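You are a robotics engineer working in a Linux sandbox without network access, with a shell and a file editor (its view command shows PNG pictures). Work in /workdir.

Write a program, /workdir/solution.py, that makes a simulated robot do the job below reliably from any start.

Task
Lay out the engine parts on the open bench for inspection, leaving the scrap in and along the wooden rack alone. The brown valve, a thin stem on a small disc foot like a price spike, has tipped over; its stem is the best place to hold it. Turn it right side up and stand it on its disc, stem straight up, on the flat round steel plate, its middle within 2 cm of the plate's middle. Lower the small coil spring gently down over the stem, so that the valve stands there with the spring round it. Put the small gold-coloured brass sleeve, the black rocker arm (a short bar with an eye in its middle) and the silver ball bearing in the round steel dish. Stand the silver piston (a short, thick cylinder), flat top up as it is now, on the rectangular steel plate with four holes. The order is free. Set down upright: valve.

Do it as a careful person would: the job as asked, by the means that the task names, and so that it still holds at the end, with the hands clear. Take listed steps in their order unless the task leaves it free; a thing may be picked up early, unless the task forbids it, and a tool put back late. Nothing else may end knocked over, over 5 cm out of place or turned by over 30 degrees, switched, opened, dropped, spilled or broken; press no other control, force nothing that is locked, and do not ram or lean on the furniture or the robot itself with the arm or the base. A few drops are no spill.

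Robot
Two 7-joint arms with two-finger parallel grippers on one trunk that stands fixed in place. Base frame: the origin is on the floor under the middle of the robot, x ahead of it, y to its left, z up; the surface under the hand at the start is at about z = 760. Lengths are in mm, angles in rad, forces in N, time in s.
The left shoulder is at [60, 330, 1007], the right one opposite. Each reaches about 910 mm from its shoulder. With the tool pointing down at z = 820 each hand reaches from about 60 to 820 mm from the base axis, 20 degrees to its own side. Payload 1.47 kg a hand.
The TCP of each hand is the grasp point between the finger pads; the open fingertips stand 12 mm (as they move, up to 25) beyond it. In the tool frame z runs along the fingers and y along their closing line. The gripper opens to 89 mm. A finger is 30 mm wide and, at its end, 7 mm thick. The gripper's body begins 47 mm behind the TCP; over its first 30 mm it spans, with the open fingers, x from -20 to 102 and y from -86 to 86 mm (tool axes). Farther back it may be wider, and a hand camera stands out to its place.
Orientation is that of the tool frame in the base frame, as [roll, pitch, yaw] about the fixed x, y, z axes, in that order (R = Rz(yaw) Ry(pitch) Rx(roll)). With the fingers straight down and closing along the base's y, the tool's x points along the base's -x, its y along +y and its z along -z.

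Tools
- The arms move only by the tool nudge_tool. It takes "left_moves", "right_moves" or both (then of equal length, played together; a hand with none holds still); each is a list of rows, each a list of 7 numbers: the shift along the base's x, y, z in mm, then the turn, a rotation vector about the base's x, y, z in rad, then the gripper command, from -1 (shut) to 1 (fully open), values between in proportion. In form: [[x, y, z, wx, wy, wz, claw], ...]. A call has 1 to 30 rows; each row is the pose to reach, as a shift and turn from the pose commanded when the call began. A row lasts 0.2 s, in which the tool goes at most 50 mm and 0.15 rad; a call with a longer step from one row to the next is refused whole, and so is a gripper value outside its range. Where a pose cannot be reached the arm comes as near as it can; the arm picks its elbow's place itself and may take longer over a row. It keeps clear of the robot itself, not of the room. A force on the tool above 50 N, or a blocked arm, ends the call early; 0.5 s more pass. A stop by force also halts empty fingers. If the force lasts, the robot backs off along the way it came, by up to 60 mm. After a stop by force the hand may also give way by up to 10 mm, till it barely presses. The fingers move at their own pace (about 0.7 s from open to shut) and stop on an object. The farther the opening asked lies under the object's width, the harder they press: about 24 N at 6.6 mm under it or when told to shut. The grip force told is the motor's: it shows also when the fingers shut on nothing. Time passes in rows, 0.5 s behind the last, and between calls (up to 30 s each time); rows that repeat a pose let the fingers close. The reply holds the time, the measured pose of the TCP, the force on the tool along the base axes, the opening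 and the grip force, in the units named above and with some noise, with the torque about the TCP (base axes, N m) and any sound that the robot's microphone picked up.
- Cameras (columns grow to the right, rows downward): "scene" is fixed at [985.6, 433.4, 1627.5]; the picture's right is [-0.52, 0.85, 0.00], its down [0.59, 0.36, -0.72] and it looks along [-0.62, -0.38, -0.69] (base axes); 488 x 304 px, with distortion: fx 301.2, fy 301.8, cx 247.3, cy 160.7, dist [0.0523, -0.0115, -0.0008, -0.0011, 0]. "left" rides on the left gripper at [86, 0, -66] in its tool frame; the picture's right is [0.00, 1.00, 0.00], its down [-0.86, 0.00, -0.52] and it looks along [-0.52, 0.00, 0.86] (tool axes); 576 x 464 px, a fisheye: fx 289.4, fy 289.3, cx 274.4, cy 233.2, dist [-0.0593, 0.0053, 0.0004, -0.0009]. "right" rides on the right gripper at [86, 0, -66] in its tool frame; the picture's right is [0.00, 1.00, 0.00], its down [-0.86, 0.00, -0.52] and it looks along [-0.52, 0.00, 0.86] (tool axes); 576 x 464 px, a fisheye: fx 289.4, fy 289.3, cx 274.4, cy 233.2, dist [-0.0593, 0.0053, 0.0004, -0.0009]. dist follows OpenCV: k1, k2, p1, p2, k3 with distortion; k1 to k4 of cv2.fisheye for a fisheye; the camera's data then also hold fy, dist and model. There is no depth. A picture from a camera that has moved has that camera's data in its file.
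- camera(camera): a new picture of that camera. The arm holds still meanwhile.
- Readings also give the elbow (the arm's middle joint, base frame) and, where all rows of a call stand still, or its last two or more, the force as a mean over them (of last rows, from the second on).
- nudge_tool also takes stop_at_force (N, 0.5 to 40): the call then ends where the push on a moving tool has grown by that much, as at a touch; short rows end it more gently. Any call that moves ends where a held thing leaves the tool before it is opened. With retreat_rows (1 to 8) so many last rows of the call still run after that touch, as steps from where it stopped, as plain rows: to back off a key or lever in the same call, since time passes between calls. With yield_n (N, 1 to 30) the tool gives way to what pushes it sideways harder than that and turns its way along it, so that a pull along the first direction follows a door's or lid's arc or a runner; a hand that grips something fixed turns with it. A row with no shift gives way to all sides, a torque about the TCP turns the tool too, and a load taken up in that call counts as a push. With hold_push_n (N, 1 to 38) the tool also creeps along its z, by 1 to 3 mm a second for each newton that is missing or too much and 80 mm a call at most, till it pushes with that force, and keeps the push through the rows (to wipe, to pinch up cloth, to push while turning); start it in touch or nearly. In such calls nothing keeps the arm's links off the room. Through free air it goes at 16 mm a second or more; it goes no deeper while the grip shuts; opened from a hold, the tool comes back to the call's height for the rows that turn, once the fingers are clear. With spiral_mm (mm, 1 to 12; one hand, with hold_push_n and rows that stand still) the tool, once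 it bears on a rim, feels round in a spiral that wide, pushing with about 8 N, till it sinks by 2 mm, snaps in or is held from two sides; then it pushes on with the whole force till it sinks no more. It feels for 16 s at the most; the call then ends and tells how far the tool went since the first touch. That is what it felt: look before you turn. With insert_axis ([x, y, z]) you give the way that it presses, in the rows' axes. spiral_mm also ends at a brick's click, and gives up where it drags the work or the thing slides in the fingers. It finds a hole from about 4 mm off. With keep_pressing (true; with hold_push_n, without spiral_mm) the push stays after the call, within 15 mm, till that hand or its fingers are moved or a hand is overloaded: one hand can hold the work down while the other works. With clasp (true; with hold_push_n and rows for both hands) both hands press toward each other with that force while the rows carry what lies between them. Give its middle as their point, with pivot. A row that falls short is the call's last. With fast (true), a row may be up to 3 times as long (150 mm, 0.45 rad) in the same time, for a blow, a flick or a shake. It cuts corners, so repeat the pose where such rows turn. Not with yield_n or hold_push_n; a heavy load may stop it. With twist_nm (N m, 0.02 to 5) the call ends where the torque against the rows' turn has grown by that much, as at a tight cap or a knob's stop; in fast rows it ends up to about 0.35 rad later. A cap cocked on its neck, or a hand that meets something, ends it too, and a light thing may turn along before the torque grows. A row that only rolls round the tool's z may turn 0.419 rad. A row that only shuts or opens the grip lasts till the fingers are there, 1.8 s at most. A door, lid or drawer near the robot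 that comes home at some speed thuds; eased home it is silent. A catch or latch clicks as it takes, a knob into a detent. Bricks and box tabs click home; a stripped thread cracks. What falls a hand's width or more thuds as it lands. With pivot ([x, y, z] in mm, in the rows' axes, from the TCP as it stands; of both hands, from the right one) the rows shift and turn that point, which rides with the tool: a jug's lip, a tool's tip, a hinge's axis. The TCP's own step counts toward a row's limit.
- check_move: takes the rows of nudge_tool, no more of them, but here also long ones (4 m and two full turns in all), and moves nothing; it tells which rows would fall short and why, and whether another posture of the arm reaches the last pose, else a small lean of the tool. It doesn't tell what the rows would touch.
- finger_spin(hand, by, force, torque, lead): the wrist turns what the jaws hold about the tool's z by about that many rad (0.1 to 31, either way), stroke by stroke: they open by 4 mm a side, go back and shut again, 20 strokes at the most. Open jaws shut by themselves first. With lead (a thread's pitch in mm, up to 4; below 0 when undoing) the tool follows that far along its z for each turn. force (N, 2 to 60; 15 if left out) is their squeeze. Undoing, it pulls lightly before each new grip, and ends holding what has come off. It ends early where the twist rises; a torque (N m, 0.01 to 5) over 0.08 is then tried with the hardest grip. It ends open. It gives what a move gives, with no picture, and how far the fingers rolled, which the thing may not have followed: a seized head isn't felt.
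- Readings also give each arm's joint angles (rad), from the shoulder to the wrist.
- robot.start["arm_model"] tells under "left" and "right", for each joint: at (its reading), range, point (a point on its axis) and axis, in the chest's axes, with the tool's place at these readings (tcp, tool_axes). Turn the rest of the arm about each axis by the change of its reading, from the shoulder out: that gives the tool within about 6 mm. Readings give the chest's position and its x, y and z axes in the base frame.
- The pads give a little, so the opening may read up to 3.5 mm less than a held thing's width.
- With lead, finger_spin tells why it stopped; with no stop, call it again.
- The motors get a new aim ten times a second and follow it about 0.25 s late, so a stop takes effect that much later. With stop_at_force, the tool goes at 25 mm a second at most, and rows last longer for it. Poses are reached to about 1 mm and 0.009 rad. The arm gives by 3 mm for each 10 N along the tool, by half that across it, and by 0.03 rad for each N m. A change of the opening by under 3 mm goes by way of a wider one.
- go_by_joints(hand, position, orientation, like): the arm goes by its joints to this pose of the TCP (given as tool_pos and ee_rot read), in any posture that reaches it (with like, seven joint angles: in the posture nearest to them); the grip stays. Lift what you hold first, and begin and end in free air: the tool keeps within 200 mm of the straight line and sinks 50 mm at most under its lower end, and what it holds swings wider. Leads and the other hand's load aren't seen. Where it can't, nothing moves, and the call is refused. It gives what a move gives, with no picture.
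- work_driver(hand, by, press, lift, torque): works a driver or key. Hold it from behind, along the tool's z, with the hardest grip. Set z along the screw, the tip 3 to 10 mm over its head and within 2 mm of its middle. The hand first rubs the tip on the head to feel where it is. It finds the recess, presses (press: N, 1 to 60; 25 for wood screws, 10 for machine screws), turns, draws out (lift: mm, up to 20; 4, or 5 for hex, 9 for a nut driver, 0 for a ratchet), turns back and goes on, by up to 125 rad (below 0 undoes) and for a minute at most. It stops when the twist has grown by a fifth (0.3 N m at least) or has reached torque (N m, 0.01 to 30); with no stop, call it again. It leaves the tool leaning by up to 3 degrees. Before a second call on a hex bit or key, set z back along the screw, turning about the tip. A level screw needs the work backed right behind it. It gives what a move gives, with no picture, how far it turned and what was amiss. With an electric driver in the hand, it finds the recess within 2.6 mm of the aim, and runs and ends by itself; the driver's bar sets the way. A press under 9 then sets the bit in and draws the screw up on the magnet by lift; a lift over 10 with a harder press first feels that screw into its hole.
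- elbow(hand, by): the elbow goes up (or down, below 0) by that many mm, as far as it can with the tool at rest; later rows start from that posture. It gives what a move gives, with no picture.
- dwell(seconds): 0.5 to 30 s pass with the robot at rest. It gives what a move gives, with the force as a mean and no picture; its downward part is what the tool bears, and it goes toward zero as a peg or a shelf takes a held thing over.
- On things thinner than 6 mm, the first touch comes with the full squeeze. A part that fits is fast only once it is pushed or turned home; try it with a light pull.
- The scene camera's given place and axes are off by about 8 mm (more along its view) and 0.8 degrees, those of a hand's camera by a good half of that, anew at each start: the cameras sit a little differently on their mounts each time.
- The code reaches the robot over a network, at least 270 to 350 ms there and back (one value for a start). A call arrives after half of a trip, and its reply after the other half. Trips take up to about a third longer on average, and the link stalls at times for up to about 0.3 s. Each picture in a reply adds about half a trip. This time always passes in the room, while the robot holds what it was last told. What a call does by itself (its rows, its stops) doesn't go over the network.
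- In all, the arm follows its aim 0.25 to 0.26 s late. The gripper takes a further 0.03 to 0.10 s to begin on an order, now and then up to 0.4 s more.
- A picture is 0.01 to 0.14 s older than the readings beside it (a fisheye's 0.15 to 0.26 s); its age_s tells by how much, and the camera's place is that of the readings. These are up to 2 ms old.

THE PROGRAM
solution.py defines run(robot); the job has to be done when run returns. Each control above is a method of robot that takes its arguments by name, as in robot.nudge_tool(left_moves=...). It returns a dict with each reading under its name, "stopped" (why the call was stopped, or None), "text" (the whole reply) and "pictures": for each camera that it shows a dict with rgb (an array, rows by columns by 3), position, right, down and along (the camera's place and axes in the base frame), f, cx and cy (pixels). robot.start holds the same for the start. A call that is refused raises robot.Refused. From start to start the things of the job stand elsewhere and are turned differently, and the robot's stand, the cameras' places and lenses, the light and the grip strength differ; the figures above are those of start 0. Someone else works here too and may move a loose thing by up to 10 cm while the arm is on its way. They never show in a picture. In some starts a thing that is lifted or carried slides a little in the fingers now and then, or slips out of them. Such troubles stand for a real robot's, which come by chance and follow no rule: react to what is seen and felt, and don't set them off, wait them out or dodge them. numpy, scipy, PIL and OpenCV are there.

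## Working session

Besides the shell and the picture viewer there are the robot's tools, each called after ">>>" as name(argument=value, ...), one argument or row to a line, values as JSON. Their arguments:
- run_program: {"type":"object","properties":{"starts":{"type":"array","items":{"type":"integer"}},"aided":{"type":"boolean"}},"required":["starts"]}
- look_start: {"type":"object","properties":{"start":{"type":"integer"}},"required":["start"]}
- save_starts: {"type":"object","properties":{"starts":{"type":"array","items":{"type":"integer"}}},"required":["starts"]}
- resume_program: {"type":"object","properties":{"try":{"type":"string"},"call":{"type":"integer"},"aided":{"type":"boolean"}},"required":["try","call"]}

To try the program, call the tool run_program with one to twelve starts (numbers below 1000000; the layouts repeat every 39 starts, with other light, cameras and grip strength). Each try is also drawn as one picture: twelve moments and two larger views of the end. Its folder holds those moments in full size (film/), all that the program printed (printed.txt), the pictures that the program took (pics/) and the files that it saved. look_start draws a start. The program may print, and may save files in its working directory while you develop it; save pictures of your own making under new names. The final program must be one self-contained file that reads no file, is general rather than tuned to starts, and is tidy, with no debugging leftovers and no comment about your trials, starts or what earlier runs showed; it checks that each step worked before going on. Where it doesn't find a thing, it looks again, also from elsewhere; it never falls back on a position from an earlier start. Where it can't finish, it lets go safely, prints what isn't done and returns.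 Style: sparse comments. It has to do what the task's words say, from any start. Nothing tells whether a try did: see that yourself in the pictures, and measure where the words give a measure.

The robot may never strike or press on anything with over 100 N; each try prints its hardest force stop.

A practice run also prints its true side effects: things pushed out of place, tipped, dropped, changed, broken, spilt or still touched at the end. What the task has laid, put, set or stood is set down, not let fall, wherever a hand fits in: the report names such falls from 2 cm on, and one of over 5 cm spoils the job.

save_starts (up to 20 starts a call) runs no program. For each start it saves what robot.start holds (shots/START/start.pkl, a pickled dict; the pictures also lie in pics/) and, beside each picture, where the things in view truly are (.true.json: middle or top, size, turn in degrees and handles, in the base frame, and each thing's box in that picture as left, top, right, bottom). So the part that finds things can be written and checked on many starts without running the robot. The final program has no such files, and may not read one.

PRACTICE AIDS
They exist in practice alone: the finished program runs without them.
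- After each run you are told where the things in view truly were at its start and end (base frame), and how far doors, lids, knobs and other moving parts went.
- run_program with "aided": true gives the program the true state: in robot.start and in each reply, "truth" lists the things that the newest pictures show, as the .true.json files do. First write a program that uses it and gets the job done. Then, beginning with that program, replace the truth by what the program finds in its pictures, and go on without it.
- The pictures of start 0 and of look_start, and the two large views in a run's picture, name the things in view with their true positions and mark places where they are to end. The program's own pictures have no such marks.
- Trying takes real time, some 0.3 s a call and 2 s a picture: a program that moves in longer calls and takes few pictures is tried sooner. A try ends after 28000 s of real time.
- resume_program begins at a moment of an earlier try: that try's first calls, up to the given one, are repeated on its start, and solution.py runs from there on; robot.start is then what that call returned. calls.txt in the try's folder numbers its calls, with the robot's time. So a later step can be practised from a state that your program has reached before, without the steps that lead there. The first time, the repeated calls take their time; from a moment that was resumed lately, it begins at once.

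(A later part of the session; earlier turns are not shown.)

```bash
cd /workdir && cat src/a_camera.py src/b_calibrate.py src/c_parts.py
```

```text
"""Lay out the engine parts: find them with the hand cameras, then move and check them one by one."""
from contextlib import suppress
from typing import NamedTuple

import cv2
import numpy as np
from scipy.ndimage import maximum_filter1d
from scipy.optimize import least_squares
from scipy.spatial import cKDTree
from scipy.spatial.transform import Rotation

BENCH = 760.0
AREA = (220.0, 900.0, -540.0, 600.0)
UP = np.array([0.0, 0.0, 1.0])


def unit(v):
    return v / (np.linalg.norm(v, axis=-1, keepdims=True) + 1e-9)


def apart(first, second):
    return float(np.hypot(*(first[:2] - second[:2])))


def wrap(angle, period=2 * np.pi):
    return (angle + period / 2) % period - period / 2


def rotation(pose):
    """Poses are [x, y, z, yaw, tilt, roll]."""
    return Rotation.from_euler("ZYX", np.asarray(pose)[..., 3:]).as_matrix()


def tool_rotation(pose):
    """Yaw 0 has the camera toward the robot; a positive tilt raises the camera."""
    return rotation(pose) * [-1.0, 1.0, -1.0]


def tip_depth(opening):
    return float(np.interp(opening, [0, 18, 31, 45, 58, 71, 89], [24.6, 25.3, 25.0, 23.7, 21.7, 18.7, 12.2]))


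def finger_boxes(opening):
    """Fingers and their links as (low, high) corners in the tool frame."""
    w, tip = opening / 2, tip_depth(opening)
    right = [((-15, w, tip - 22), (15, w + 7.5, tip)),
             ((-15, w, tip - 50), (15, w + 12, tip - 18)),
             ((-15, w + 5, -47), (15, w + 34, tip - 46))]
    left = [((a[0], -b[1], a[2]), (b[0], -a[1], b[2])) for a, b in right]
    return np.array(right + left, float)


def grid(area, step):
    x, y = np.arange(area[0], area[1], step), np.arange(area[2], area[3], step)
    return np.stack(np.meshgrid(x, y, indexing="ij"), -1).astype(np.float32)


def blur(image, sigma):
    return cv2.GaussianBlur(image, (0, 0), sigma)


def edge_field(log, valid):
    """Doubled-angle edge directions, saturating at a few times the grain of the bench."""
    grey = blur(log.mean(2), 0.6)
    colour = blur(np.dstack([log[..., 0] - log[..., 1], 0.5 * (log[..., 1] - log[..., 2])]), 1.0)
    layers = np.dstack([grey, 2.5 * colour])
    gx, gy = cv2.Scharr(layers, -1, 1, 0) / 32, cv2.Scharr(layers, -1, 0, 1) / 32
    energy = (gx * gx + gy * gy).sum(2) + 1e-12
    size = np.sqrt(energy)
    floor = 3 * np.median(size[valid])
    return np.dstack([(gx * gx - gy * gy).sum(2), 2 * (gx * gy).sum(2)]) * (size / (size + floor) / energy)[..., None]


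class View:
    """A hand camera's picture, with the hand's state when it was taken."""

    def __init__(self, hand, picture, tool, axes, opening, load=None):
        self.hand, self.tool, self.axes, self.opening, self.load = hand, tool, axes, opening, load
        self.given_place = np.array(picture["position"], float)
        given = np.array([picture["right"], picture["down"], picture["along"]], float).T
        self.given_axes = Rotation.from_matrix(given).as_matrix()
        self.f = np.array([picture["f"], picture.get("fy", picture["f"])], float)
        self.c = np.array([picture["cx"], picture["cy"]], float)
        self.k = np.array(picture["dist"], float)[:4]
        self.log = np.log(np.asarray(picture["rgb"], np.float32) + 12)
        self.place, self.R = self.given_place, self.given_axes
        rows, cols = np.mgrid[:self.log.shape[0], :self.log.shape[1]]
        self.lit = (np.hypot(cols - self.c[0], rows - self.c[1]) < 0.95 * self.f[0]) & (rows < 385)
        self.valid = self.lit & (rows < 245)

    def corrected(self, mount):
        return self.given_place + self.given_axes @ mount[:3], self.given_axes @ Rotation.from_rotvec(mount[3:]).as_matrix()

    def project(self, points):
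        q = (points - self.place.astype(points.dtype)) @ self.R.astype(points.dtype)
        r = np.hypot(q[..., 0], q[..., 1]) + 1e-6
        angle = np.arctan2(r, q[..., 2])
        a, k = angle * angle, self.k.tolist()
        scale = angle * (1 + a * (k[0] + a * (k[1] + a * (k[2] + a * k[3])))) / r
        return (q[..., :2] * scale[..., None] * self.f + self.c).astype(np.float32)

    def rays(self, pixels):
        x = (pixels - self.c) / self.f
        bent = np.linalg.norm(x, axis=-1) + 1e-9
        angle, k = bent, self.k
        for _ in range(6):
            a = angle * angle
            angle = bent / (1 + a * (k[0] + a * (k[1] + a * (k[2] + a * k[3]))))
        return np.concatenate([x * (np.sin(angle) / bent)[..., None], np.cos(angle)[..., None]], -1)

    def from_above(self, image, cells, z):
        points = np.dstack([cells, np.full(cells.shape[:2], z, np.float32)])
        return cv2.remap(image, self.project(points), None, cv2.INTER_LINEAR)

    def depth_to(self, boxes):
        """Per pixel, the distance to the nearest of these boxes of the tool frame."""
        height, width = self.lit.shape
        rays = self.rays(grid((0.5, width, 0.5, height), 2).transpose(1, 0, 2)) @ (self.R.T @ self.axes)
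        eye = (self.place - self.tool) @ self.axes
        depth = np.full(rays.shape[:2], 1e4)
        for low, high in boxes:
            a, b = (low - eye) / (rays + 1e-9), (high - eye) / (rays + 1e-9)
            enter, leave = np.minimum(a, b).max(-1), np.maximum(a, b).min(-1)
            depth = np.where((enter < leave) & (enter > 0), np.minimum(depth, enter), depth)
        depth = cv2.resize(depth.astype(np.float32), (width, height), interpolation=cv2.INTER_NEAREST)
        return cv2.erode(depth, np.ones((7, 7))) * self.lit

    def prepare(self, mount):
        """Apply the mount and work out the edge and colour layers."""
        self.place, self.R = self.corrected(mount)
        self.fingers = self.depth_to(finger_boxes(self.opening))
        self.blocked = self.fingers if self.load is None else np.minimum(self.fingers, self.depth_to([self.load]))
        self.valid = self.blocked > 9e3
        red, green, blue = blur(self.log, 0.8).transpose(2, 0, 1)
        tones = np.dstack([-(red + green + blue) / 3, red - green, green - blue])
        inside = cv2.resize(self.valid.astype(np.float32), None, fx=0.125, fy=0.125, interpolation=cv2.INTER_AREA)
        small = cv2.resize(tones * self.valid[..., None], None, fx=0.125, fy=0.125, interpolation=cv2.INTER_AREA)
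        around = cv2.resize(blur(small, 7) / (blur(inside, 7)[..., None] + 1e-6), self.valid.shape[::-1])
        self.tones = np.tanh((tones - around) / np.float32([0.6, 0.15, 0.6]))
        sharp = edge_field(self.log, self.valid)
        self.edges = [blur(sharp, 0.6), blur(sharp, 2.0)]
        self.busy = np.linalg.norm(self.edges[0], axis=-1)
def bench_matches(views, reach):
    """Pixel pairs at which two views show the same patch of the bench."""
    step, half = 1.5, 16
    cells = grid(AREA, step)
    maps = []
    for view in views:
        grey, valid = view.from_above(np.dstack([view.log.mean(2), view.valid.astype(np.float32)]), cells, BENCH).transpose(2, 0, 1)
        steep = np.linalg.norm(cells - view.place[:2], axis=-1) < 1.3 * (view.place[2] - BENCH)
        usable = cv2.erode(((valid > 0.99) & steep).astype(np.uint8), np.ones((37, 37)))
        maps.append((np.tanh((blur(grey, 0.8) - blur(grey, 5)) / 0.04), usable))
    pairs, wide = [], half + reach
    for i in range(wide, cells.shape[0] - wide, 22):
        for j in range(wide, cells.shape[1] - wide, 22):
            point = np.r_[cells[i, j], BENCH]
            seen = sorted((n for n in range(len(views)) if maps[n][1][i, j]), key=lambda n: np.linalg.norm(views[n].place - point))
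            for n in seen[1:]:
                patch = maps[seen[0]][0][i - half:i + half + 1, j - half:j + half + 1]
                fit = cv2.matchTemplate(maps[n][0][i - wide:i + wide + 1, j - wide:j + wide + 1], patch, cv2.TM_CCOEFF_NORMED)
                u, v = np.unravel_index(fit.argmax(), fit.shape)
                if fit[u, v] < 0.5 or min(u, v) == 0 or max(u, v) == 2 * reach:
                    continue
                before, after = np.array([fit[u - 1, v], fit[u, v - 1]]), np.array([fit[u + 1, v], fit[u, v + 1]])
                bend = before + after - 2 * fit[u, v]
                if bend.max() < -0.04:
                    shift = (np.array([u, v]) - reach + (before - after) / (2 * bend)) * step
                    pairs.append((seen[0], n, views[seen[0]].rays(views[seen[0]].project(point)),
                                  views[n].rays(views[n].project(point + np.r_[shift, 0]))))
    return [np.array(column) for column in zip(*pairs)]


def calibrate(views):
    """How each camera sits on its mount: a shift and a turn that make the bench agree between views."""
    spread = np.tile([6, 6, 9, 0.015, 0.015, 0.015], 2)
    x = np.zeros(12)

    def mounts(x):
        return {"left": x[:6], "right": x[6:]}

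    def misfit(x, first, second, first_rays, second_rays):
        places, axes = map(np.array, zip(*(view.corrected(mounts(x)[view.hand]) for view in views)))

        def hit(index, rays):
            way = np.einsum("nij,nj->ni", axes[index], rays)
            return places[index, :2] + way[:, :2] * ((BENCH - places[index, 2]) / way[:, 2])[:, None]

        return np.r_[(hit(first, first_rays) - hit(second, second_rays)).ravel(), 0.3 * x / spread]

    for reach in (14, 3):
        matches = bench_matches(views, reach)
        for scale in (3, 0.5) if matches else ():
            x = least_squares(misfit, x, args=matches, loss="cauchy", f_scale=scale, x_scale=spread).x
        for view in views:
            view.place, view.R = view.corrected(mounts(x)[view.hand])
    return mounts(x)
def circle(count):
    angle = (np.arange(count) + 0.5) * 2 * np.pi / count
    return np.c_[np.cos(angle), np.sin(angle), np.zeros(count)]


def edge_rows(points, tangents, first, second, convex, weight):
    """Edge samples: point, tangent, the normals of both faces, whether they meet convexly, weight."""
    columns = [np.broadcast_to(part, points.shape) for part in (points, tangents, first, second)]
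    return np.c_[np.hstack(columns), np.full(len(points), float(convex)), np.full(len(points), weight)]


def lathe(profile, count, centre=(0, 0, 0)):
    """Rings of a turned part; the profile's (radius, height, weight) run out along the foot, up, and back in."""
    profile, out, rows = np.array(profile, float), circle(count), []
    steps = unit(np.diff(profile[:, :2], axis=0))
    for (radius, height, weight), a, b in zip(profile[1:-1], steps, steps[1:]):
        if weight:
            rows.append(edge_rows(radius * out + height * UP + centre, np.cross(UP, out), a[1] * out - a[0] * UP,
                                  b[1] * out - b[0] * UP, a[0] * b[1] - a[1] * b[0] >= 0, weight / count))
    return np.vstack(rows)


def straight(start, end, first, second, weight, count):
    points = np.linspace(start, end, count)
    return edge_rows(points, unit(points[-1] - points[0]), first, second, True, weight / count)


def surface(radius, heights, count):
    return np.vstack([np.c_[radius * circle(count) + height * UP, circle(count)] for height in heights])


def flat_ring(radius, height, count):
    return np.c_[radius * circle(count) + height * UP, np.tile(UP, (count, 1))]


def slant(pose):
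    """The angle between a part's own axis and the vertical."""
    return float(np.arccos(np.clip(np.cos(pose[4]) * np.cos(pose[5]), -1, 1)))


def lies(pose):
    return 0.7 < slant(pose) < 2.4


class Rest(NamedTuple):
    """A way for a part to lie, and its look then: edge fit, edge density, darkness, redness, yellowness."""
    look: tuple
    tilt: float = 0.0
    height: float = 0.0
    yaws: int = 1
    period: float = np.pi


class Part:
    """A part's edges, colour and bulk, given above its foot and kept about its middle."""

    def __init__(self, height, radius, edges, rests, outline=None, skin=None, tone=(0, 0, 0), bulk=None, slack=1.0):
        middle = height / 2 * UP
        self.height, self.radius, self.slack = height, radius, slack
        self.rests = [rest._replace(height=rest.height or height / 2) for rest in rests]
        self.edges = np.vstack(edges).astype(np.float32)
        self.edges[:, :3] -= middle
        side, low, high, weight = outline or (radius, 0, height, 0)
        self.side, self.side_weight = side, weight / 16
        self.side_heights = np.linspace(low, high, 8) - height / 2
        self.skin = np.vstack(skin or [flat_ring(radius, height, 1)]).astype(np.float32)
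        self.skin[:, :3] -= middle
        self.tone = np.float32(tone)
        self.pieces = [piece - middle for piece in bulk or [cylinder(radius, 0, height)]]
        self.bulk = np.vstack(self.pieces)

    def rest(self, pose):
        return min(self.rests, key=lambda rest: abs(rest.tilt - slant(pose)))

    def body(self, pose):
        return self.bulk @ rotation(pose).T + pose[:3]

    def foot(self, pose):
        return self.body(pose)[:, 2].min()


def cylinder(radius, low, high):
    cells = grid((-radius, radius, -radius, radius), 5).reshape(-1, 2)
    lid = np.c_[cells, np.zeros(len(cells))][np.linalg.norm(cells, axis=1) < radius - 2]
    wall = radius * circle(max(4, int(radius * 2.2)))
    return np.vstack([lid + low * UP, lid + high * UP] + [wall + z * UP for z in np.linspace(low, high, int((high - low) / 4) + 2)])


def block(half_length, half_width, low, high):
    x, y = (np.linspace(-half, half, int(half / 2.5) + 2) for half in (half_length, half_width))
    return np.array([(a, b, z) for a in x for b in y for z in (low, high)])


def sump_plate():
    x, y = np.eye(3)[:2]
    edges = [lathe([(9, 8, 0), (3, 8, 0.3), (3, 0, 0)], 6, (40 * s, 30 * t, 0)) for s in (-1, 1) for t in (-1, 1)]
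    for s in (-1, 1):
        edges += [straight((-41, 40 * s, 7.5), (41, 40 * s, 7.5), UP, s * y, 1, 20),
                  straight((50 * s, -31, 7.5), (50 * s, 31, 7.5), UP, s * x, 1, 16)]
    return Part(8, 64, edges, [Rest((0.56, 0.23, -0.1, 0.03, 0.01), yaws=24)], bulk=[block(50, 40, 0, 8)], slack=2)


def rocker():
    x, y = np.eye(3)[:2]
    edges = [lathe([(0, 0, 0), (10.8, 0, 0.3), (10.8, 18, 0.7), (4.7, 18, 0.5), (4.7, 0, 0)], 20)]
    for s in (-1, 1):
        edges.append(straight((30 * s, -3, 12), (30 * s, 3, 12), UP, s * x, 0.15, 3))
        edges += [straight((13 * s, 5 * t, z), (28 * s, 5 * t, z), n * UP, t * y, 0.3, 5)
                  for t in (-1, 1) for z, n in ((12, 1), (3, -1))]
    skin = [np.c_[[(a, 0, 12) for a in (-27, -16, -13, 13, 16, 27)], np.tile(UP, (6, 1))], flat_ring(7.5, 18, 8)]
    bulk = [cylinder(10.8, 0, 18), block(30, 5, 3, 13)] + [block(2, 2, 21, 22) + 22 * s * x for s in (-1, 1)]
    return Part(18, 31, edges, [Rest((0.43, 0.52, 0.58, 0.32, 0.05), yaws=16)], (10.8, 3, 16, 0.2), skin, (0.4, 0.2, 0), bulk)


def dish():
    edges = [lathe([(0, 0, 0), (50, 0, 0), (61.5, 25.5, 1), (60, 25.5, 0), (48.6, 2, 1), (0, 2, 0)], 64)]
    wall = [(48.5 + (z - 4) * 0.55) * circle(110) + z * UP for z in (7, 11, 16, 21, 26)]
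    return Part(26, 62, edges, [Rest((0.53, 0.3, 0, 0.07, 0.02))], bulk=[cylinder(48, 0, 4)] + wall, slack=2.5)


def round_plate():
    edges = [lathe([(0, 0, 0), (39.4, 0, 0.3), (39.2, 5.6, 1), (0, 5.6, 0)], 64)]
    return Part(6, 39.5, edges, [Rest((0.48, 0.25, -0.07, 0.11, 0))], slack=1.7)


def piston():
    grooves = [(26, z, 0.25) for z in (31, 33, 35, 37, 39, 41)]
    edges = [lathe([(0, 38, 0), (22, 38, 0), (22, 0, 0.8), (26, 0, 0.8)] + grooves + [(25.8, 45, 1.3), (0, 45, 0)], 32)]
    rests = [Rest((0.29, 0.33, -0.05, 0.04, 0.02)), Rest((0.32, 0.44, -0.1, 0.04, 0.03), np.pi / 2, 26, 24, 2 * np.pi),
             Rest((0.5, 0.48, 0.25, 0.08, 0.04), np.pi)]
    return Part(45, 26, edges, rests, (26, 3, 42, 0.8))


def bearing():
    edges = [lathe([(0, 0, 0), (21, 0, 0.5), (20.7, 12, 1), (16.8, 12, 1), (11.3, 12, 1), (8.3, 12, 1), (8.3, 0, 0)], 28)]
    return Part(12, 21, edges, [Rest((0.64, 0.63, 0.15, 0.06, 0.02))])


def sleeve():
    edges = [lathe([(7, 9, 0), (7, 0, 0.7), (10.8, 0, 1), (10.8, 20, 1), (7, 20, 0.7), (7, 11, 0)], 24)]
    rests = [Rest((0.55, 0.68, 0.42, 0.62, 0.52)), Rest((0.52, 0.62, 0.3, 0.58, 0.5), np.pi / 2, 10.8, 8)]
    return Part(20, 10.8, edges, rests, (10.8, 2, 18, 0.7), [flat_ring(9, 20, 8), surface(9.5, (5, 10, 15), 8)], (0, 0, 0.6))


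def spring():
    coils = [(11.3, z, 0.2) for z in np.arange(3, 34, 3.7)]
    edges = [lathe([(8.4, 9, 0), (8.4, 0, 0.5), (11.3, 0, 0.7)] + coils + [(11.3, 36, 0.7), (8.4, 36, 0.5), (8.4, 27, 0)], 20)]
    rests = [Rest((0.31, 0.52, 0.3, 0.36, 0.11)), Rest((0.31, 0.48, 0.32, 0.33, 0.1), np.pi / 2, 11.5, 12)]
    skin = [flat_ring(10, 36, 8), surface(10, (6, 14, 22, 30), 6)]
    return Part(36, 11.5, edges, rests, (11.5, 3, 33, 0.5), skin, (0, 0.2, -0.1))


def valve():
    edges = [lathe([(0, 0, 0), (12.2, 0, 0.5), (12.2, 2, 0.6), (3, 6, 0), (2.5, 70, 0.15), (0, 70, 0)], 24)]
    rests = [Rest((0.47, 0.55, 0.36, 0.38, 0.1)), Rest((0.5, 0.55, 0.25, 0.38, 0.1), np.pi / 2 + 0.14, 7.3, 36, 2 * np.pi)]
    skin = [flat_ring(8, 3, 6), surface(0.3, np.linspace(12, 66, 7), 4)]
    return Part(70, 12.2, edges, rests, (2.5, 12, 67, 2), skin, (0.15, 0.3, 0), [cylinder(12.2, 0, 4), cylinder(2.5, 4, 70)])


def stem():
    """What shows of the valve above the spring."""
    edges = [lathe([(2.5, 0, 0), (2.5, 70, 0.3), (0, 70, 0)], 24)]
    return Part(70, 2.5, edges, [Rest((0.38, 0.55, 0.27, 0.33, 0.07))], (2.5, 47, 68, 2),
                [surface(0.3, np.linspace(48, 68, 5), 4)], (0.15, 0.3, 0), [cylinder(2.5, 45, 70)])


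PARTS = {"dish": dish(), "sump plate": sump_plate(), "round plate": round_plate(), "bearing": bearing(),
         "sleeve": sleeve(), "rocker": rocker(), "spring": spring(), "valve": valve(), "piston": piston()}
STEM = stem()
```

```bash
cd /workdir && cat src/d_find.py; cat tools/spy.py tools/proxy.py tools/build.py
```

```text
def features(part, eyes):
    """Edge points, tangents and weights as seen from these eyes, all in the part's own frame."""
    rows, eyes = part.edges, eyes.astype(np.float32)
    ray = unit(eyes[:, None] - rows[:, :3])
    first, second = (ray * rows[:, 6:9]).sum(-1) > 0.03, (ray * rows[:, 9:12]).sum(-1) > 0.03
    weights = rows[:, 13] * np.where(rows[:, 12] > 0, first | second, first & second)
    away = np.linalg.norm(eyes[:, :2], axis=1)[:, None] + 1e-3
    toward, lean = eyes * [1, 1, 0] / away, np.minimum(part.side / away, 1)
    across = np.cross(UP, toward) * np.sqrt(1 - lean ** 2)
    outline = np.concatenate([(part.side * (lean * toward + s * across))[:, None] + part.side_heights[:, None] * UP for s in (-1, 1)], 1)
    points = np.concatenate([np.broadcast_to(rows[:, :3], ray.shape), outline], 1).astype(np.float32)
    tangents = np.r_[rows[:, 3:6], np.tile(UP, (16, 1))].astype(np.float32)
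    weights = np.c_[weights, np.tile(part.side_weight * (lean < 1), 16)]
    lengthwise = (unit(eyes[:, None] - points) * tangents).sum(-1)
    skin = (unit(eyes[:, None] - part.skin[:, :3]) * part.skin[:, 3:]).sum(-1) > 0.2
    return points, tangents, weights * np.sqrt(np.maximum(1 - lengthwise ** 2, 0)), skin


def agreement(field, way):
    """How well the edges in the field run along this way in the picture."""
    u, v = way[..., 0], way[..., 1]
    return (field[..., 0] * (v * v - u * u) - 2 * field[..., 1] * u * v) / (u * u + v * v + 1e-9)


def evidence(part, poses, view, soft, held):
    """For each pose: the fit and weight of its edge samples, their weight if none were hidden, and its colour's fit."""
    turn = rotation(poses).transpose(0, 2, 1).astype(np.float32)
    place = poses[:, None, :3].astype(np.float32)
    eyes = np.einsum("nij,nj->ni", turn, view.place - poses[:, :3])
    points, tangents, weights, skin = features(part, eyes)
    weights = weights * (100 / np.linalg.norm(eyes, axis=1)[:, None]) ** 2 / weights.sum(1)[:, None]

    def look(points):
        pixels = view.project(points)
        cover = cv2.remap(view.fingers if held else view.blocked, pixels, None, cv2.INTER_NEAREST)
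        return pixels, cover > np.linalg.norm(points - view.place, axis=-1) - 4

    points = points @ turn + place
    pixels, clear = look(points)
    fit = agreement(cv2.remap(view.edges[soft], pixels, None, cv2.INTER_LINEAR), view.project(points + tangents @ turn) - pixels)
    colour = 0.0
    if part.tone.any():
        pixels, bare = look(part.skin[:, :3] @ turn + place)
        tone = cv2.remap(view.tones, pixels, None, cv2.INTER_LINEAR) @ part.tone
        colour = (tone * skin * bare).sum(1) / ((skin * bare).sum(1) + 0.5)
    return fit, weights * clear, weights.sum(1), colour


def match(part, poses, views, soft=False, held=False):
    """How well the part at each of these poses explains the views; about 0 for bare bench."""
    total, mass = 0.0, 1e-6
    for view in views:
        fit, weights, whole, colour = evidence(part, poses, view, soft, held)
        shown = weights.sum(1)
        total, mass = total + shown * ((weights * fit).sum(1) / (0.85 * shown + 0.15 * whole) + colour), mass + shown
    return total / mass


def likeness(part, pose, views):
    """About 1 where the edges fit all round, the colours are the part's and it is no piece of something larger."""
    fits, weights, looks, shares = 0.0, 0.0, [], []
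    for view in views:
        outside = np.ones(view.valid.shape, np.uint8)
        for piece in part.pieces:
            corners = np.round(view.project(piece @ rotation(pose).T + pose[:3])).astype(np.int32)
            cv2.fillConvexPoly(outside, cv2.convexHull(corners), 0)
        gap = cv2.distanceTransform(outside, cv2.DIST_L2, 3) * np.linalg.norm(view.place - pose[:3]) / view.f[0]
        inside, around = (gap == 0) & view.valid, (gap > 3) & (gap < 11) & view.valid
        fit, weight = (rows[0] for rows in evidence(part, pose[None], view, False, False)[:2])
        if min(inside.sum(), around.sum()) > 10 and weight.any():
            fits, weights = fits + weight * fit, weights + weight
            looks.append(np.r_[view.busy[around].mean(), np.percentile(view.tones[around] @ part.tone, 75),
                               view.busy[inside].mean(), view.tones[inside].mean(0)])
            shares.append(weight.sum())
    if not looks:
        return -1.0
    tenth = np.minimum(np.cumsum(weights) / weights.sum() * 10, 9.5).astype(int)
    weakest = np.sort(np.bincount(tenth, fits, 10) / (np.bincount(tenth, weights, 10) + 1e-9))[:4].mean()
    look, usual = np.average(looks, 0, shares), part.rest(pose).look
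    unlike = (((look[2:] - usual[1:]) / [0.14, 0.3, 0.14, 0.08] / part.slack) ** 2).sum()
    edges = (fits.sum() / weights.sum() + weakest) / 2 / usual[0]
    merged = 1.5 * max(look[0] - 0.35, 0) + np.clip(look[1] / (usual[2:] @ part.tone + 1e-6) - 0.55, 0, 0.4)
    return float(min(edges, 1.1) - 0.3 * np.log1p(unlike) - merged)


def best_views(views, point, count):
    """The nearest views that have the point in plain sight."""
    def shows(view):
        u, v = np.round(view.project(point)).astype(int)
        return 0 <= v < view.valid.shape[0] and 0 <= u < view.valid.shape[1] and view.valid[v, u]

    return sorted(filter(shows, views), key=lambda view: np.linalg.norm(view.place - point))[:count]


def refine(part, pose, views, shift, rise=0.0, lean=0.0, rounds=7, count=40, held=False):
    """Search round a pose with a shrinking cloud. Round things have no yaw while they stand, no roll while they lie."""
    lying = lies(pose)
    spread = np.array([shift, shift, rise, 0.04 * shift * (lying or part.rests[0].yaws > 1), lean, 0 if lying else lean])
    random, start = np.random.default_rng(0), np.array(pose, float)
    for n in range(rounds):
        noise = random.normal(size=(count // 2, 6)) * spread * 0.66 ** n
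        trials = np.vstack([pose, pose + noise, pose - noise])
        strain = np.sqrt((((trials - start) / (spread + 1e-6)) ** 2).sum(1) + 0.1)
        scores = match(part, trials, views, n < 2, held) - (0.025 if held else 0.008) * strain
        pose = trials[np.argsort(-scores)[:3]].T @ [0.5, 0.3, 0.2]
    return pose


class Overhead:
    """The views merged as seen from above, one layer for each height over the bench."""
    STEP, RISE, MARGIN = 2.5, 5.0, 32

    def __init__(self, views, area):
        self.views, self.cells, self.layers = views, grid(area, self.STEP), {}
        points = np.dstack([self.cells, np.full(self.cells.shape[:2], BENCH + 10, np.float32)])
        self.bases = []
        for view in views:
            pixels = view.project(points)
            ways = [view.project(points + np.float32(way)) - pixels for way in ((1, 0, 0), (0, 1, 0), (1, 1, 0), (1, -1, 0))]
            fits = [np.dstack([agreement(np.float32(field), way) for field in ((1, 0), (0, 1))]) for way in ways]
            distance = np.linalg.norm(points - view.place, axis=-1)
            weight = (300 / distance) ** 2 * ((view.place[2] - BENCH) / distance) ** 2
            self.bases.append(((fits[0] - fits[1]) / 2, (fits[2] - fits[3]) / 2, weight.astype(np.float32)))

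    def layer(self, level):
        if level not in self.layers:
            points = np.dstack([self.cells, np.full(self.cells.shape[:2], BENCH + level * self.RISE, np.float32)])
            total, mass = 0.0, 0.08
            for view, (square, slanted, weight) in zip(self.views, self.bases):
                pixels = view.project(points)
                field, tones = (cv2.remap(image, pixels, None, cv2.INTER_LINEAR) for image in (view.edges[1], view.tones))
                weight = weight * (cv2.remap(view.blocked, pixels, None, cv2.INTER_NEAREST) > 9e3)
                ways = [field[..., 0] * base[..., 0] + field[..., 1] * base[..., 1] for base in (square, slanted)]
                total, mass = total + np.stack(ways + list(tones.transpose(2, 0, 1))) * weight, mass + weight
            self.layers[level] = np.pad(total / mass, [(0, 0)] + [(self.MARGIN, self.MARGIN)] * 2)
        return self.layers[level]

    def response(self, part, pose):
        turn = rotation(pose)
        points, tangents, weights, skin = features(part, (1e4 * UP @ turn)[None])
        u, v = unit((tangents @ turn.T)[:, :2]).T
        shares, skin = weights[0] / weights.sum(), part.skin[skin[0], :3]
        terms = [(points[0], channel, shares * factor) for channel, factor in enumerate((u * u - v * v, 2 * u * v))]
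        terms += [(skin, 2 + channel, np.full(len(skin), factor / max(len(skin), 1))) for channel, factor in enumerate(part.tone)]
        total = np.zeros(self.cells.shape[:2], np.float32)
        for where, channel, factors in terms:
            where = np.round((where @ turn.T + (pose[2] - BENCH) * UP) / [self.STEP, self.STEP, self.RISE]).astype(int)
            for (i, j, level), factor in zip(where + [self.MARGIN, self.MARGIN, 0], factors):
                if abs(factor) > 1e-3:
                    total += np.float32(factor) * self.layer(level)[channel, i:i + total.shape[0], j:j + total.shape[1]]
        return total

    def candidates(self, part, rest, count):
        poses = [np.array([0, 0, BENCH + rest.height, rest.period * n / rest.yaws, rest.tilt, 0]) for n in range(rest.yaws)]
        responses = np.array([self.response(part, pose) for pose in poses])
        best = responses.max(0)
        peaks = np.argwhere((best == cv2.dilate(best, np.ones((7, 7)))) & (best > 0.03))
        peaks = peaks[np.argsort(-best[tuple(peaks.T)])[:count]]
        return [np.r_[self.cells[i, j], poses[responses[:, i, j].argmax()][2:]] for i, j in peaks]


def clutter(views):
    """Points of the space in which no view sees bare bench; too many rather than too few."""
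    cells, points, standing = grid(AREA, 8), [], True
    marks = [np.maximum((blur(view.busy, 2) - 0.42) / 0.15, np.linalg.norm(view.tones * [4.8, 3.2, 6], axis=-1) - 2.2)
             for view in views]
    for height in (6, 16, 26, 36, 48, 64, 84, 110, 140):
        layer = np.dstack([cells, np.full(cells.shape[:2], BENCH + height, np.float32)])
        total = mass = 0.05
        for view, mark in zip(views, marks):
            pixels = view.project(layer)
            weight = (cv2.remap(view.blocked, pixels, None, cv2.INTER_NEAREST) > 9e3) / ((layer - view.place) ** 2).sum(-1) * 9e4
            total, mass = total + weight * cv2.remap(mark.clip(-1, 1), pixels, None, cv2.INTER_LINEAR), mass + weight
        filled = (total / mass > 0.3) & standing
        standing = True if height < 10 else cv2.dilate(filled.astype(np.uint8), np.ones((3, 3))) > 0
        points.append(layer[filled])
    return np.vstack(points)
def _spy():
    import functools
    np.set_printoptions(precision=1,suppress=True,linewidth=200)
    G=globals(); ST={}
    def tr(n):
        t=ST['P'].T.get(NM[n]); return t
    def err(n,pose):
        t=tr(n)
        if not t or pose is None: return '' if pose is None else '%s'%(pose[:3])
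        return 'e%s dt%.0f'%(pose[:3]-t['centre'],np.degrees(slant(pose))-t['tilt'])
    def wrapm(cls,name,before=None,after=None):
        f=getattr(cls,name)
        def g(self,*a,**k):
            if before: before(self,*a,**k)
            try: r=f(self,*a,**k)
            except Trouble as e:
                if not getattr(e,'told',0): e.told=1; ST['P'].say('  TROUBLE in',name,e)
                raise
            if after: after(r,self,*a,**k)
            return r
        setattr(cls,name,g)
    say=lambda *a: ST['P'].say(*a)
    def b_perform(j,m): say('MOVE',m.name,m.arm.hand,'->',m.goal,'cost %.0f'%m.cost,np.round(m.grasp[:3]),'%.2f %.2f'%tuple(m.grasp[3:5]),np.round(m.release[:3]),'%.2f %.2f'%tuple(m.release[3:5]),'cpu %.0f'%time.process_time()); ST['P'].tag='job '+m.name
    wrapm(Job,'perform',b_perform)
    L=G['likeness']
    def lk(*a): ST['L']=r=L(*a); return r
    G['likeness']=lk
    def sighted(self,name,view,f=Bench.sighted):
        try: r=f(self,name,view)
        except Trouble: say('   sighted FAIL',name,'L%.2f'%ST.get('L',-9),err(name,self.places[name]),'pic',ST['n']); raise
        say('   sighted',name,'L%.2f'%ST['L'],err(name,r),'pic',ST['n']); return r
    Bench.sighted=sighted
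    def a_loc(r,b,name,o): ST.setdefault('loc',[]).append('%s %.2f %s'%(name,r[0],err(name,r[1]) if r[0]<.8 or name in GOALS and (r[1] is None or not tr(name) or apart(r[1],np.array(tr(name)['centre']))>2.5 or slant(r[1])>.05) else ''))
    wrapm(Bench,'locate',None,a_loc)
    wrapm(Bench,'update',None,lambda r,b,v,n:say('UPDATE',len(v),'views:',' | '.join(ST.pop('loc',[])),'cpu %.0f'%time.process_time()))
    wrapm(Job,'tour',lambda j,s:setattr(ST['P'],'tag','survey'))
    wrapm(Arm,'lower',None,lambda r,a,p,b:say('   lower %.1f'%r,'xy',a.measured()[0][:2]-p[:2],'F',a.reading[a.hand+'_wrist_force']))
    wrapm(Job,'pick',None,lambda r,j,m:say('   opening',m.arm.opening))
    wrapm(Job,'set_down',lambda j,a,r,p:say('   held',err(a.grip.name,a.grip.carried(ST['hand'])) if 'hand' in ST else '','lean %.2f'%a.grip.lean,a.grip.offset))
    wrapm(Job,'carry'); wrapm(Job,'deliver'); wrapm(Arm,'swing')
    def a_look(v,a):
        ST['n']=ST.get('n',0)+1; ST['hand']=a.actual(); ST.setdefault('views',[]).append(dict(hand=a.hand,load=v.load,tag=ST['P'].tag))
    wrapm(Arm,'look',None,a_look)
    W=Job.work
    def work(j):
        ST['job']=j
        try: W(j)
        except Exception: say(traceback.format_exc()); raise
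    Job.work=work
    R=G['run']
    def run(robot):
        ST['P']=P=Proxy(robot)
        if 'prelude' in G:
            try: G['prelude'](P)
            except Exception: say(traceback.format_exc())
            P.start=dict(P.start,**{k:v for k,v in P.last.items() if k!='arm_model'})
        R(P); P.save(); j=ST['job']
        pickle.dump(dict(mounts=j.mounts,views=ST['views'],places=j.bench.places,clutter=j.bench.clutter),open('state.pkl','wb'))
        say('END cpu %.0f'%time.process_time())
    G['run']=run
_spy()
import pickle, sys, time, traceback
NM={'dish':'steel parts dish','sump plate':'sump plate','round plate':'thrust plate','piston':'piston','bearing':'ball bearing','sleeve':'brass bush','rocker':'rocker arm','valve':'burnt valve','spring':'valve spring'}
class Proxy:
    def __init__(s,robot):
        s.r=robot; s.Refused=robot.Refused; s.start=robot.start; s.tag='start'; s.log=[]; s.T={}; s.last=robot.start; s.out=open('notes.txt','w'); s.keep(robot.start); s.tag=''; s.hook=None
    def say(s,*a): print('%6.1f'%s.last['t'],*a,file=s.out,flush=True)
    def keep(s,rep):
        for t in rep.get('truth',[]): s.T[t['name']]=t
        if 'left_opening' in rep: s.last=rep
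        r=dict(rep)
        if 'pictures' in r: r['pictures']={h:{k:v for k,v in p.items() if k!='rgb'} for h,p in r['pictures'].items()}
        s.log.append((s.tag,r))
    def __getattr__(s,name):
        f=getattr(s.r,name)
        def call(**kw):
            if s.hook: kw=s.hook(name,kw) or kw
            try: rep=f(**kw)
            except s.Refused as e: s.say('REFUSED',name,e); raise
            s.keep(rep)
            odd=[l for l in rep['text'].split('\n') if ('out of reach' in l or 'sound' in l or 'blocked' in l)]
            if name!='check_move' and (odd or (rep.get('stopped') and 'as was asked' not in rep['stopped'])): s.say('  !',name,rep.get('stopped'),odd)
            return rep
        return call
    def save(s): pickle.dump(s.log,open('log.pkl','wb'))
import sys; sys.path.insert(0,'/workdir/tools')
from dev import source
s=source()
for x in sys.argv[1:]: s+='\n\n'+open('/workdir/tools/%s.py'%x).read()
open('/workdir/solution.py','w').write(s); compile(s,'solution.py','exec'); print(len(s.split('\n')),'lines')
```

>>> run_program(
  starts=[16,33,15,14,18,20],
  aided=true,
)

```text
start 16: the program ran to its end; ended at 825 s after 328 calls; force stops 0; side effects: none; picture: runs/010_start16/film.png
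truly, at the start (base frame, mm): burnt valve middle [438.0, 25.0, 771.0], turned -22.0 degrees; thrust plate middle [390.0, 9.0, 763.0], turned 139.0 degrees; valve spring middle [540.0, -291.0, 778.0], turned -178.0 degrees; brass bush middle [405.0, -119.0, 770.0], turned 93.0 degrees; steel parts dish middle [571.0, 335.0, 773.0], turned -6.0 degrees; rocker arm middle [350.0, 529.0, 771.0], turned 38.0 degrees; piston middle [464.0, 216.0, 782.0], turned 126.0 degrees; sump plate middle [600.0, 184.0, 764.0], turned -70.0 degrees; ball bearing middle [395.0, -286.0, 766.0], turned 70.0 degrees
truly, at the end (base frame, mm): burnt valve middle [390.0, 9.0, 801.0], turned 17.0 degrees; thrust plate middle [390.0, 9.0, 763.0], turned 139.0 degrees; valve spring middle [390.0, 9.0, 787.0], turned -172.0 degrees; brass bush middle [596.0, 324.0, 774.0], turned 139.0 degrees; steel parts dish middle [571.0, 334.0, 773.0], turned -6.0 degrees; rocker arm middle [556.0, 313.0, 775.0], turned -42.0 degrees; piston middle [600.0, 184.0, 790.0], turned 126.0 degrees; sump plate middle [600.0, 184.0, 764.0], turned -70.0 degrees; ball bearing middle [571.0, 355.0, 770.0], turned 26.0 degrees
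truly, parts that move: carton flap turns from 0 (shut) to 150 (open) degrees: -0 at the start, -0 to -0 on the way, -0 at the end; degreaser spray bottle trigger turns from 0 (shut) to 20 (open) degrees: -0 at the start, -0 to -0 on the way, -0 at the end; alternator pulley turns from 0 (shut) to 360 (open) degrees: -0 at the start, -0 to -0 on the way, -0 at the end
Looking again: the sleeve slipped out of the fingers
Looking again: the sleeve slipped out of the fingers
Looking again: the sleeve slipped out of the fingers
Not done: rocker

start 33: the program ran to its end; ended at 7459 s after 2202 calls; force stops 0; side effects: none; picture: runs/010_start33/film.png
truly, at the start (base frame, mm): burnt valve middle [457.0, -20.0, 807.0], turned -90.0 degrees; thrust plate middle [473.0, 70.0, 763.0], turned 100.0 degrees; valve spring middle [573.0, -88.0, 778.0], turned -15.0 degrees; brass bush middle [396.0, -185.0, 770.0], turned -137.0 degrees; steel parts dish middle [555.0, 305.0, 773.0], turned 107.0 degrees; rocker arm middle [462.0, 503.0, 771.0], turned -1.0 degrees; piston middle [824.0, 241.0, 782.0], turned 166.0 degrees; sump plate middle [593.0, 129.0, 764.0], turned -93.0 degrees; ball bearing middle [463.0, -31.0, 766.0], turned 136.0 degrees
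truly, at the end (base frame, mm): burnt valve middle [457.0, -20.0, 807.0], turned -90.0 degrees; thrust plate middle [473.0, 70.0, 763.0], turned 100.0 degrees; valve spring middle [573.0, -88.0, 778.0], turned -15.0 degrees; brass bush middle [531.0, 310.0, 774.0], turned -91.0 degrees; steel parts dish middle [556.0, 308.0, 773.0], turned 108.0 degrees; rocker arm middle [564.0, 333.0, 775.0], turned -19.0 degrees; piston middle [593.0, 130.0, 790.0], turned 151.0 degrees; sump plate middle [593.0, 129.0, 764.0], turned -93.0 degrees; ball bearing middle [463.0, -31.0, 766.0], turned 136.0 degrees
truly, parts that move: carton flap turns from 0 (shut) to 150 (open) degrees: -0 at the start, -0 to -0 on the way, -0 at the end; degreaser spray bottle trigger turns from 0 (shut) to 20 (open) degrees: -0 at the start, -0 to -0 on the way, -0 at the end
Looking again: the fingers met something on their way down to the bearing
Looking again: the fingers met something on their way down to the bearing
Looking again: the fingers met something on their way down to the bearing
Looking again: the bearing is not where it was
Looking again: the fingers met something on their way down to the bearing
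Looking again: the fingers met something on their way down to the bearing
Looking again: the fingers met something on their way down to the bearing
Looking again: the fingers met something on their way down to the bearing
Looking again: the fingers met something on their way down to the bearing
Looking again: the fingers met something on their way down to the bearing
Looking again: the fingers met something on their way down to the bearing
Looking again: the fingers met something on their way down to the bearing
Looking again: the fingers met something on their way down to the bearing
Looking again: the fingers met something on their way down to the bearing
Looking again: the sleeve slipped out of the fingers
Looking again: the sleeve slipped out of the fingers
Not done: bearing, valve, spring

start 15: the program ran to its end; ended at 366 s after 158 calls; force stops 0; side effects: none; picture: runs/010_start15/film.png
truly, at the start (base frame, mm): burnt valve middle [407.0, -120.0, 795.0], turned -90.0 degrees; thrust plate middle [319.0, -137.0, 763.0], turned 176.0 degrees; valve spring middle [562.0, -47.0, 778.0], turned 159.0 degrees; brass bush middle [350.0, -248.0, 770.0], turned 86.0 degrees; steel parts dish middle [353.0, 18.0, 773.0], turned -157.0 degrees; rocker arm middle [391.0, 336.0, 771.0], turned 55.0 degrees; piston middle [648.0, 200.0, 782.0], turned -66.0 degrees; sump plate middle [603.0, 89.0, 764.0], turned -108.0 degrees; ball bearing middle [341.0, -380.0, 766.0], turned 2.0 degrees
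truly, at the end (base frame, mm): burnt valve middle [320.0, -138.0, 801.0], turned 4.0 degrees; thrust plate middle [319.0, -137.0, 763.0], turned 176.0 degrees; valve spring middle [320.0, -139.0, 787.0], turned -125.0 degrees; brass bush middle [362.0, 41.0, 774.0], turned 116.0 degrees; steel parts dish middle [355.0, 17.0, 773.0], turned -157.0 degrees; rocker arm middle [376.0, 2.0, 775.0], turned 57.0 degrees; piston middle [605.0, 87.0, 790.0], turned -66.0 degrees; sump plate middle [603.0, 89.0, 764.0], turned -108.0 degrees; ball bearing middle [336.0, 11.0, 770.0], turned -2.0 degrees; alternator pulley middle [247.0, 816.0, 878.0], turned to -0.0 degrees (shut 0.0, open 360.0); alternator middle [258.0, 820.0, 812.0], turned -68.0 degrees; dark oily rag middle [586.0, 447.0, 770.0]
truly, parts that move: alternator pulley turns from 0 (shut) to 360 (open) degrees: -0 at the start, -0 to -0 on the way, -0 at the end; carton flap turns from 0 (shut) to 150 (open) degrees: -0 at the start, -0 to -0 on the way, -0 at the end
All parts are laid out.

start 14: the program ran to its end; ended at 386 s after 178 calls; force stops 0; side effects: none; picture: runs/010_start14/film.png
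truly, at the start (base frame, mm): burnt valve middle [407.0, -20.0, 795.0], turned -90.0 degrees; thrust plate middle [330.0, 95.0, 763.0], turned -179.0 degrees; valve spring middle [436.0, -265.0, 778.0], turned -53.0 degrees; brass bush middle [459.0, -16.0, 770.0], turned 115.0 degrees; steel parts dish middle [305.0, 381.0, 773.0], turned -2.0 degrees; rocker arm middle [456.0, 117.0, 771.0], turned 30.0 degrees; piston middle [603.0, 292.0, 782.0], turned -66.0 degrees; sump plate middle [590.0, 133.0, 764.0], turned 92.0 degrees; ball bearing middle [456.0, -156.0, 766.0], turned -18.0 degrees
truly, at the end (base frame, mm): burnt valve middle [330.0, 95.0, 801.0], turned -90.0 degrees; thrust plate middle [330.0, 95.0, 763.0], turned -179.0 degrees; valve spring middle [332.0, 96.0, 787.0], turned -48.0 degrees; brass bush middle [322.0, 400.0, 774.0], turned -170.0 degrees; steel parts dish middle [307.0, 379.0, 773.0], turned -2.0 degrees; rocker arm middle [326.0, 359.0, 775.0], turned 43.0 degrees; piston middle [590.0, 133.0, 790.0], turned -65.0 degrees; sump plate middle [590.0, 133.0, 764.0], turned 92.0 degrees; ball bearing middle [287.0, 382.0, 770.0], turned 22.0 degrees
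truly, parts that move: carton flap turns from 0 (shut) to 150 (open) degrees: -0 at the start, -0 to -0 on the way, -0 at the end; degreaser spray bottle trigger turns from 0 (shut) to 20 (open) degrees: -0 at the start, -0 to -0 on the way, -0 at the end
Looking again: the spring is not where it was
All parts are laid out.

start 18: the program ran to its end; ended at 446 s after 201 calls; force stops 0; side effects: none; picture: runs/010_start18/film.png
truly, at the start (base frame, mm): burnt valve middle [407.0, -20.0, 795.0], turned -90.0 degrees; thrust plate middle [376.0, 65.0, 763.0], turned -106.0 degrees; valve spring middle [509.0, 49.0, 778.0], turned -77.0 degrees; brass bush middle [363.0, -112.0, 770.0], turned -130.0 degrees; steel parts dish middle [452.0, 257.0, 773.0], turned 125.0 degrees; rocker arm middle [282.0, 320.0, 771.0], turned -87.0 degrees; piston middle [703.0, 260.0, 782.0], turned 118.0 degrees; sump plate middle [602.0, 270.0, 764.0], turned 97.0 degrees; ball bearing middle [366.0, -39.0, 766.0], turned 152.0 degrees
truly, at the end (base frame, mm): burnt valve middle [377.0, 64.0, 801.0], turned -90.0 degrees; thrust plate middle [376.0, 65.0, 763.0], turned -106.0 degrees; valve spring middle [378.0, 64.0, 787.0], turned -76.0 degrees; brass bush middle [469.0, 238.0, 774.0], turned -159.0 degrees; steel parts dish middle [451.0, 257.0, 773.0], turned 126.0 degrees; rocker arm middle [429.0, 247.0, 775.0], turned -70.0 degrees; piston middle [602.0, 269.0, 790.0], turned 118.0 degrees; sump plate middle [602.0, 270.0, 764.0], turned 97.0 degrees; ball bearing middle [459.0, 276.0, 770.0], turned 158.0 degrees
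truly, parts that move: carton flap turns from 0 (shut) to 150 (open) degrees: -0 at the start, -0 to -0 on the way, -0 at the end; degreaser spray bottle trigger turns from 0 (shut) to 20 (open) degrees: -0 at the start, -0 to -0 on the way, -0 at the end
Looking again: the rocker is not where it was
All parts are laid out.

start 20: the program ran to its end; ended at 414 s after 183 calls; force stops 0; side effects: none; picture: runs/010_start20/film.png
truly, at the start (base frame, mm): burnt valve middle [407.0, -70.0, 795.0], turned -90.0 degrees; thrust plate middle [458.0, 60.0, 763.0], turned 69.0 degrees; valve spring middle [415.0, -277.0, 778.0], turned -134.0 degrees; brass bush middle [279.0, 79.0, 770.0], turned -1.0 degrees; steel parts dish middle [398.0, 274.0, 773.0], turned 39.0 degrees; rocker arm middle [280.0, 286.0, 771.0], turned 98.0 degrees; piston middle [574.0, 28.0, 782.0], turned 6.0 degrees; sump plate middle [656.0, 173.0, 764.0], turned 162.0 degrees; ball bearing middle [310.0, -204.0, 766.0], turned 118.0 degrees
truly, at the end (base frame, mm): burnt valve middle [459.0, 61.0, 801.0], turned -74.0 degrees; thrust plate middle [458.0, 60.0, 763.0], turned 69.0 degrees; valve spring middle [460.0, 61.0, 787.0], turned -128.0 degrees; brass bush middle [388.0, 298.0, 774.0], turned -21.0 degrees; steel parts dish middle [398.0, 274.0, 773.0], turned 39.0 degrees; rocker arm middle [425.0, 278.0, 775.0], turned 99.0 degrees; piston middle [656.0, 173.0, 790.0], turned 6.0 degrees; sump plate middle [656.0, 173.0, 764.0], turned 162.0 degrees; ball bearing middle [384.0, 261.0, 770.0], turned 47.0 degrees
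truly, parts that move: alternator pulley turns from 0 (shut) to 360 (open) degrees: -0 at the start, -0 to -0 on the way, -0 at the end; carton flap turns from 0 (shut) to 150 (open) degrees: -0 at the start, -0 to -0 on the way, -0 at the end; degreaser spray bottle trigger turns from 0 (shut) to 20 (open) degrees: -0 at the start, -0 to -0 on the way, -0 at the end
All parts are laid out.
```

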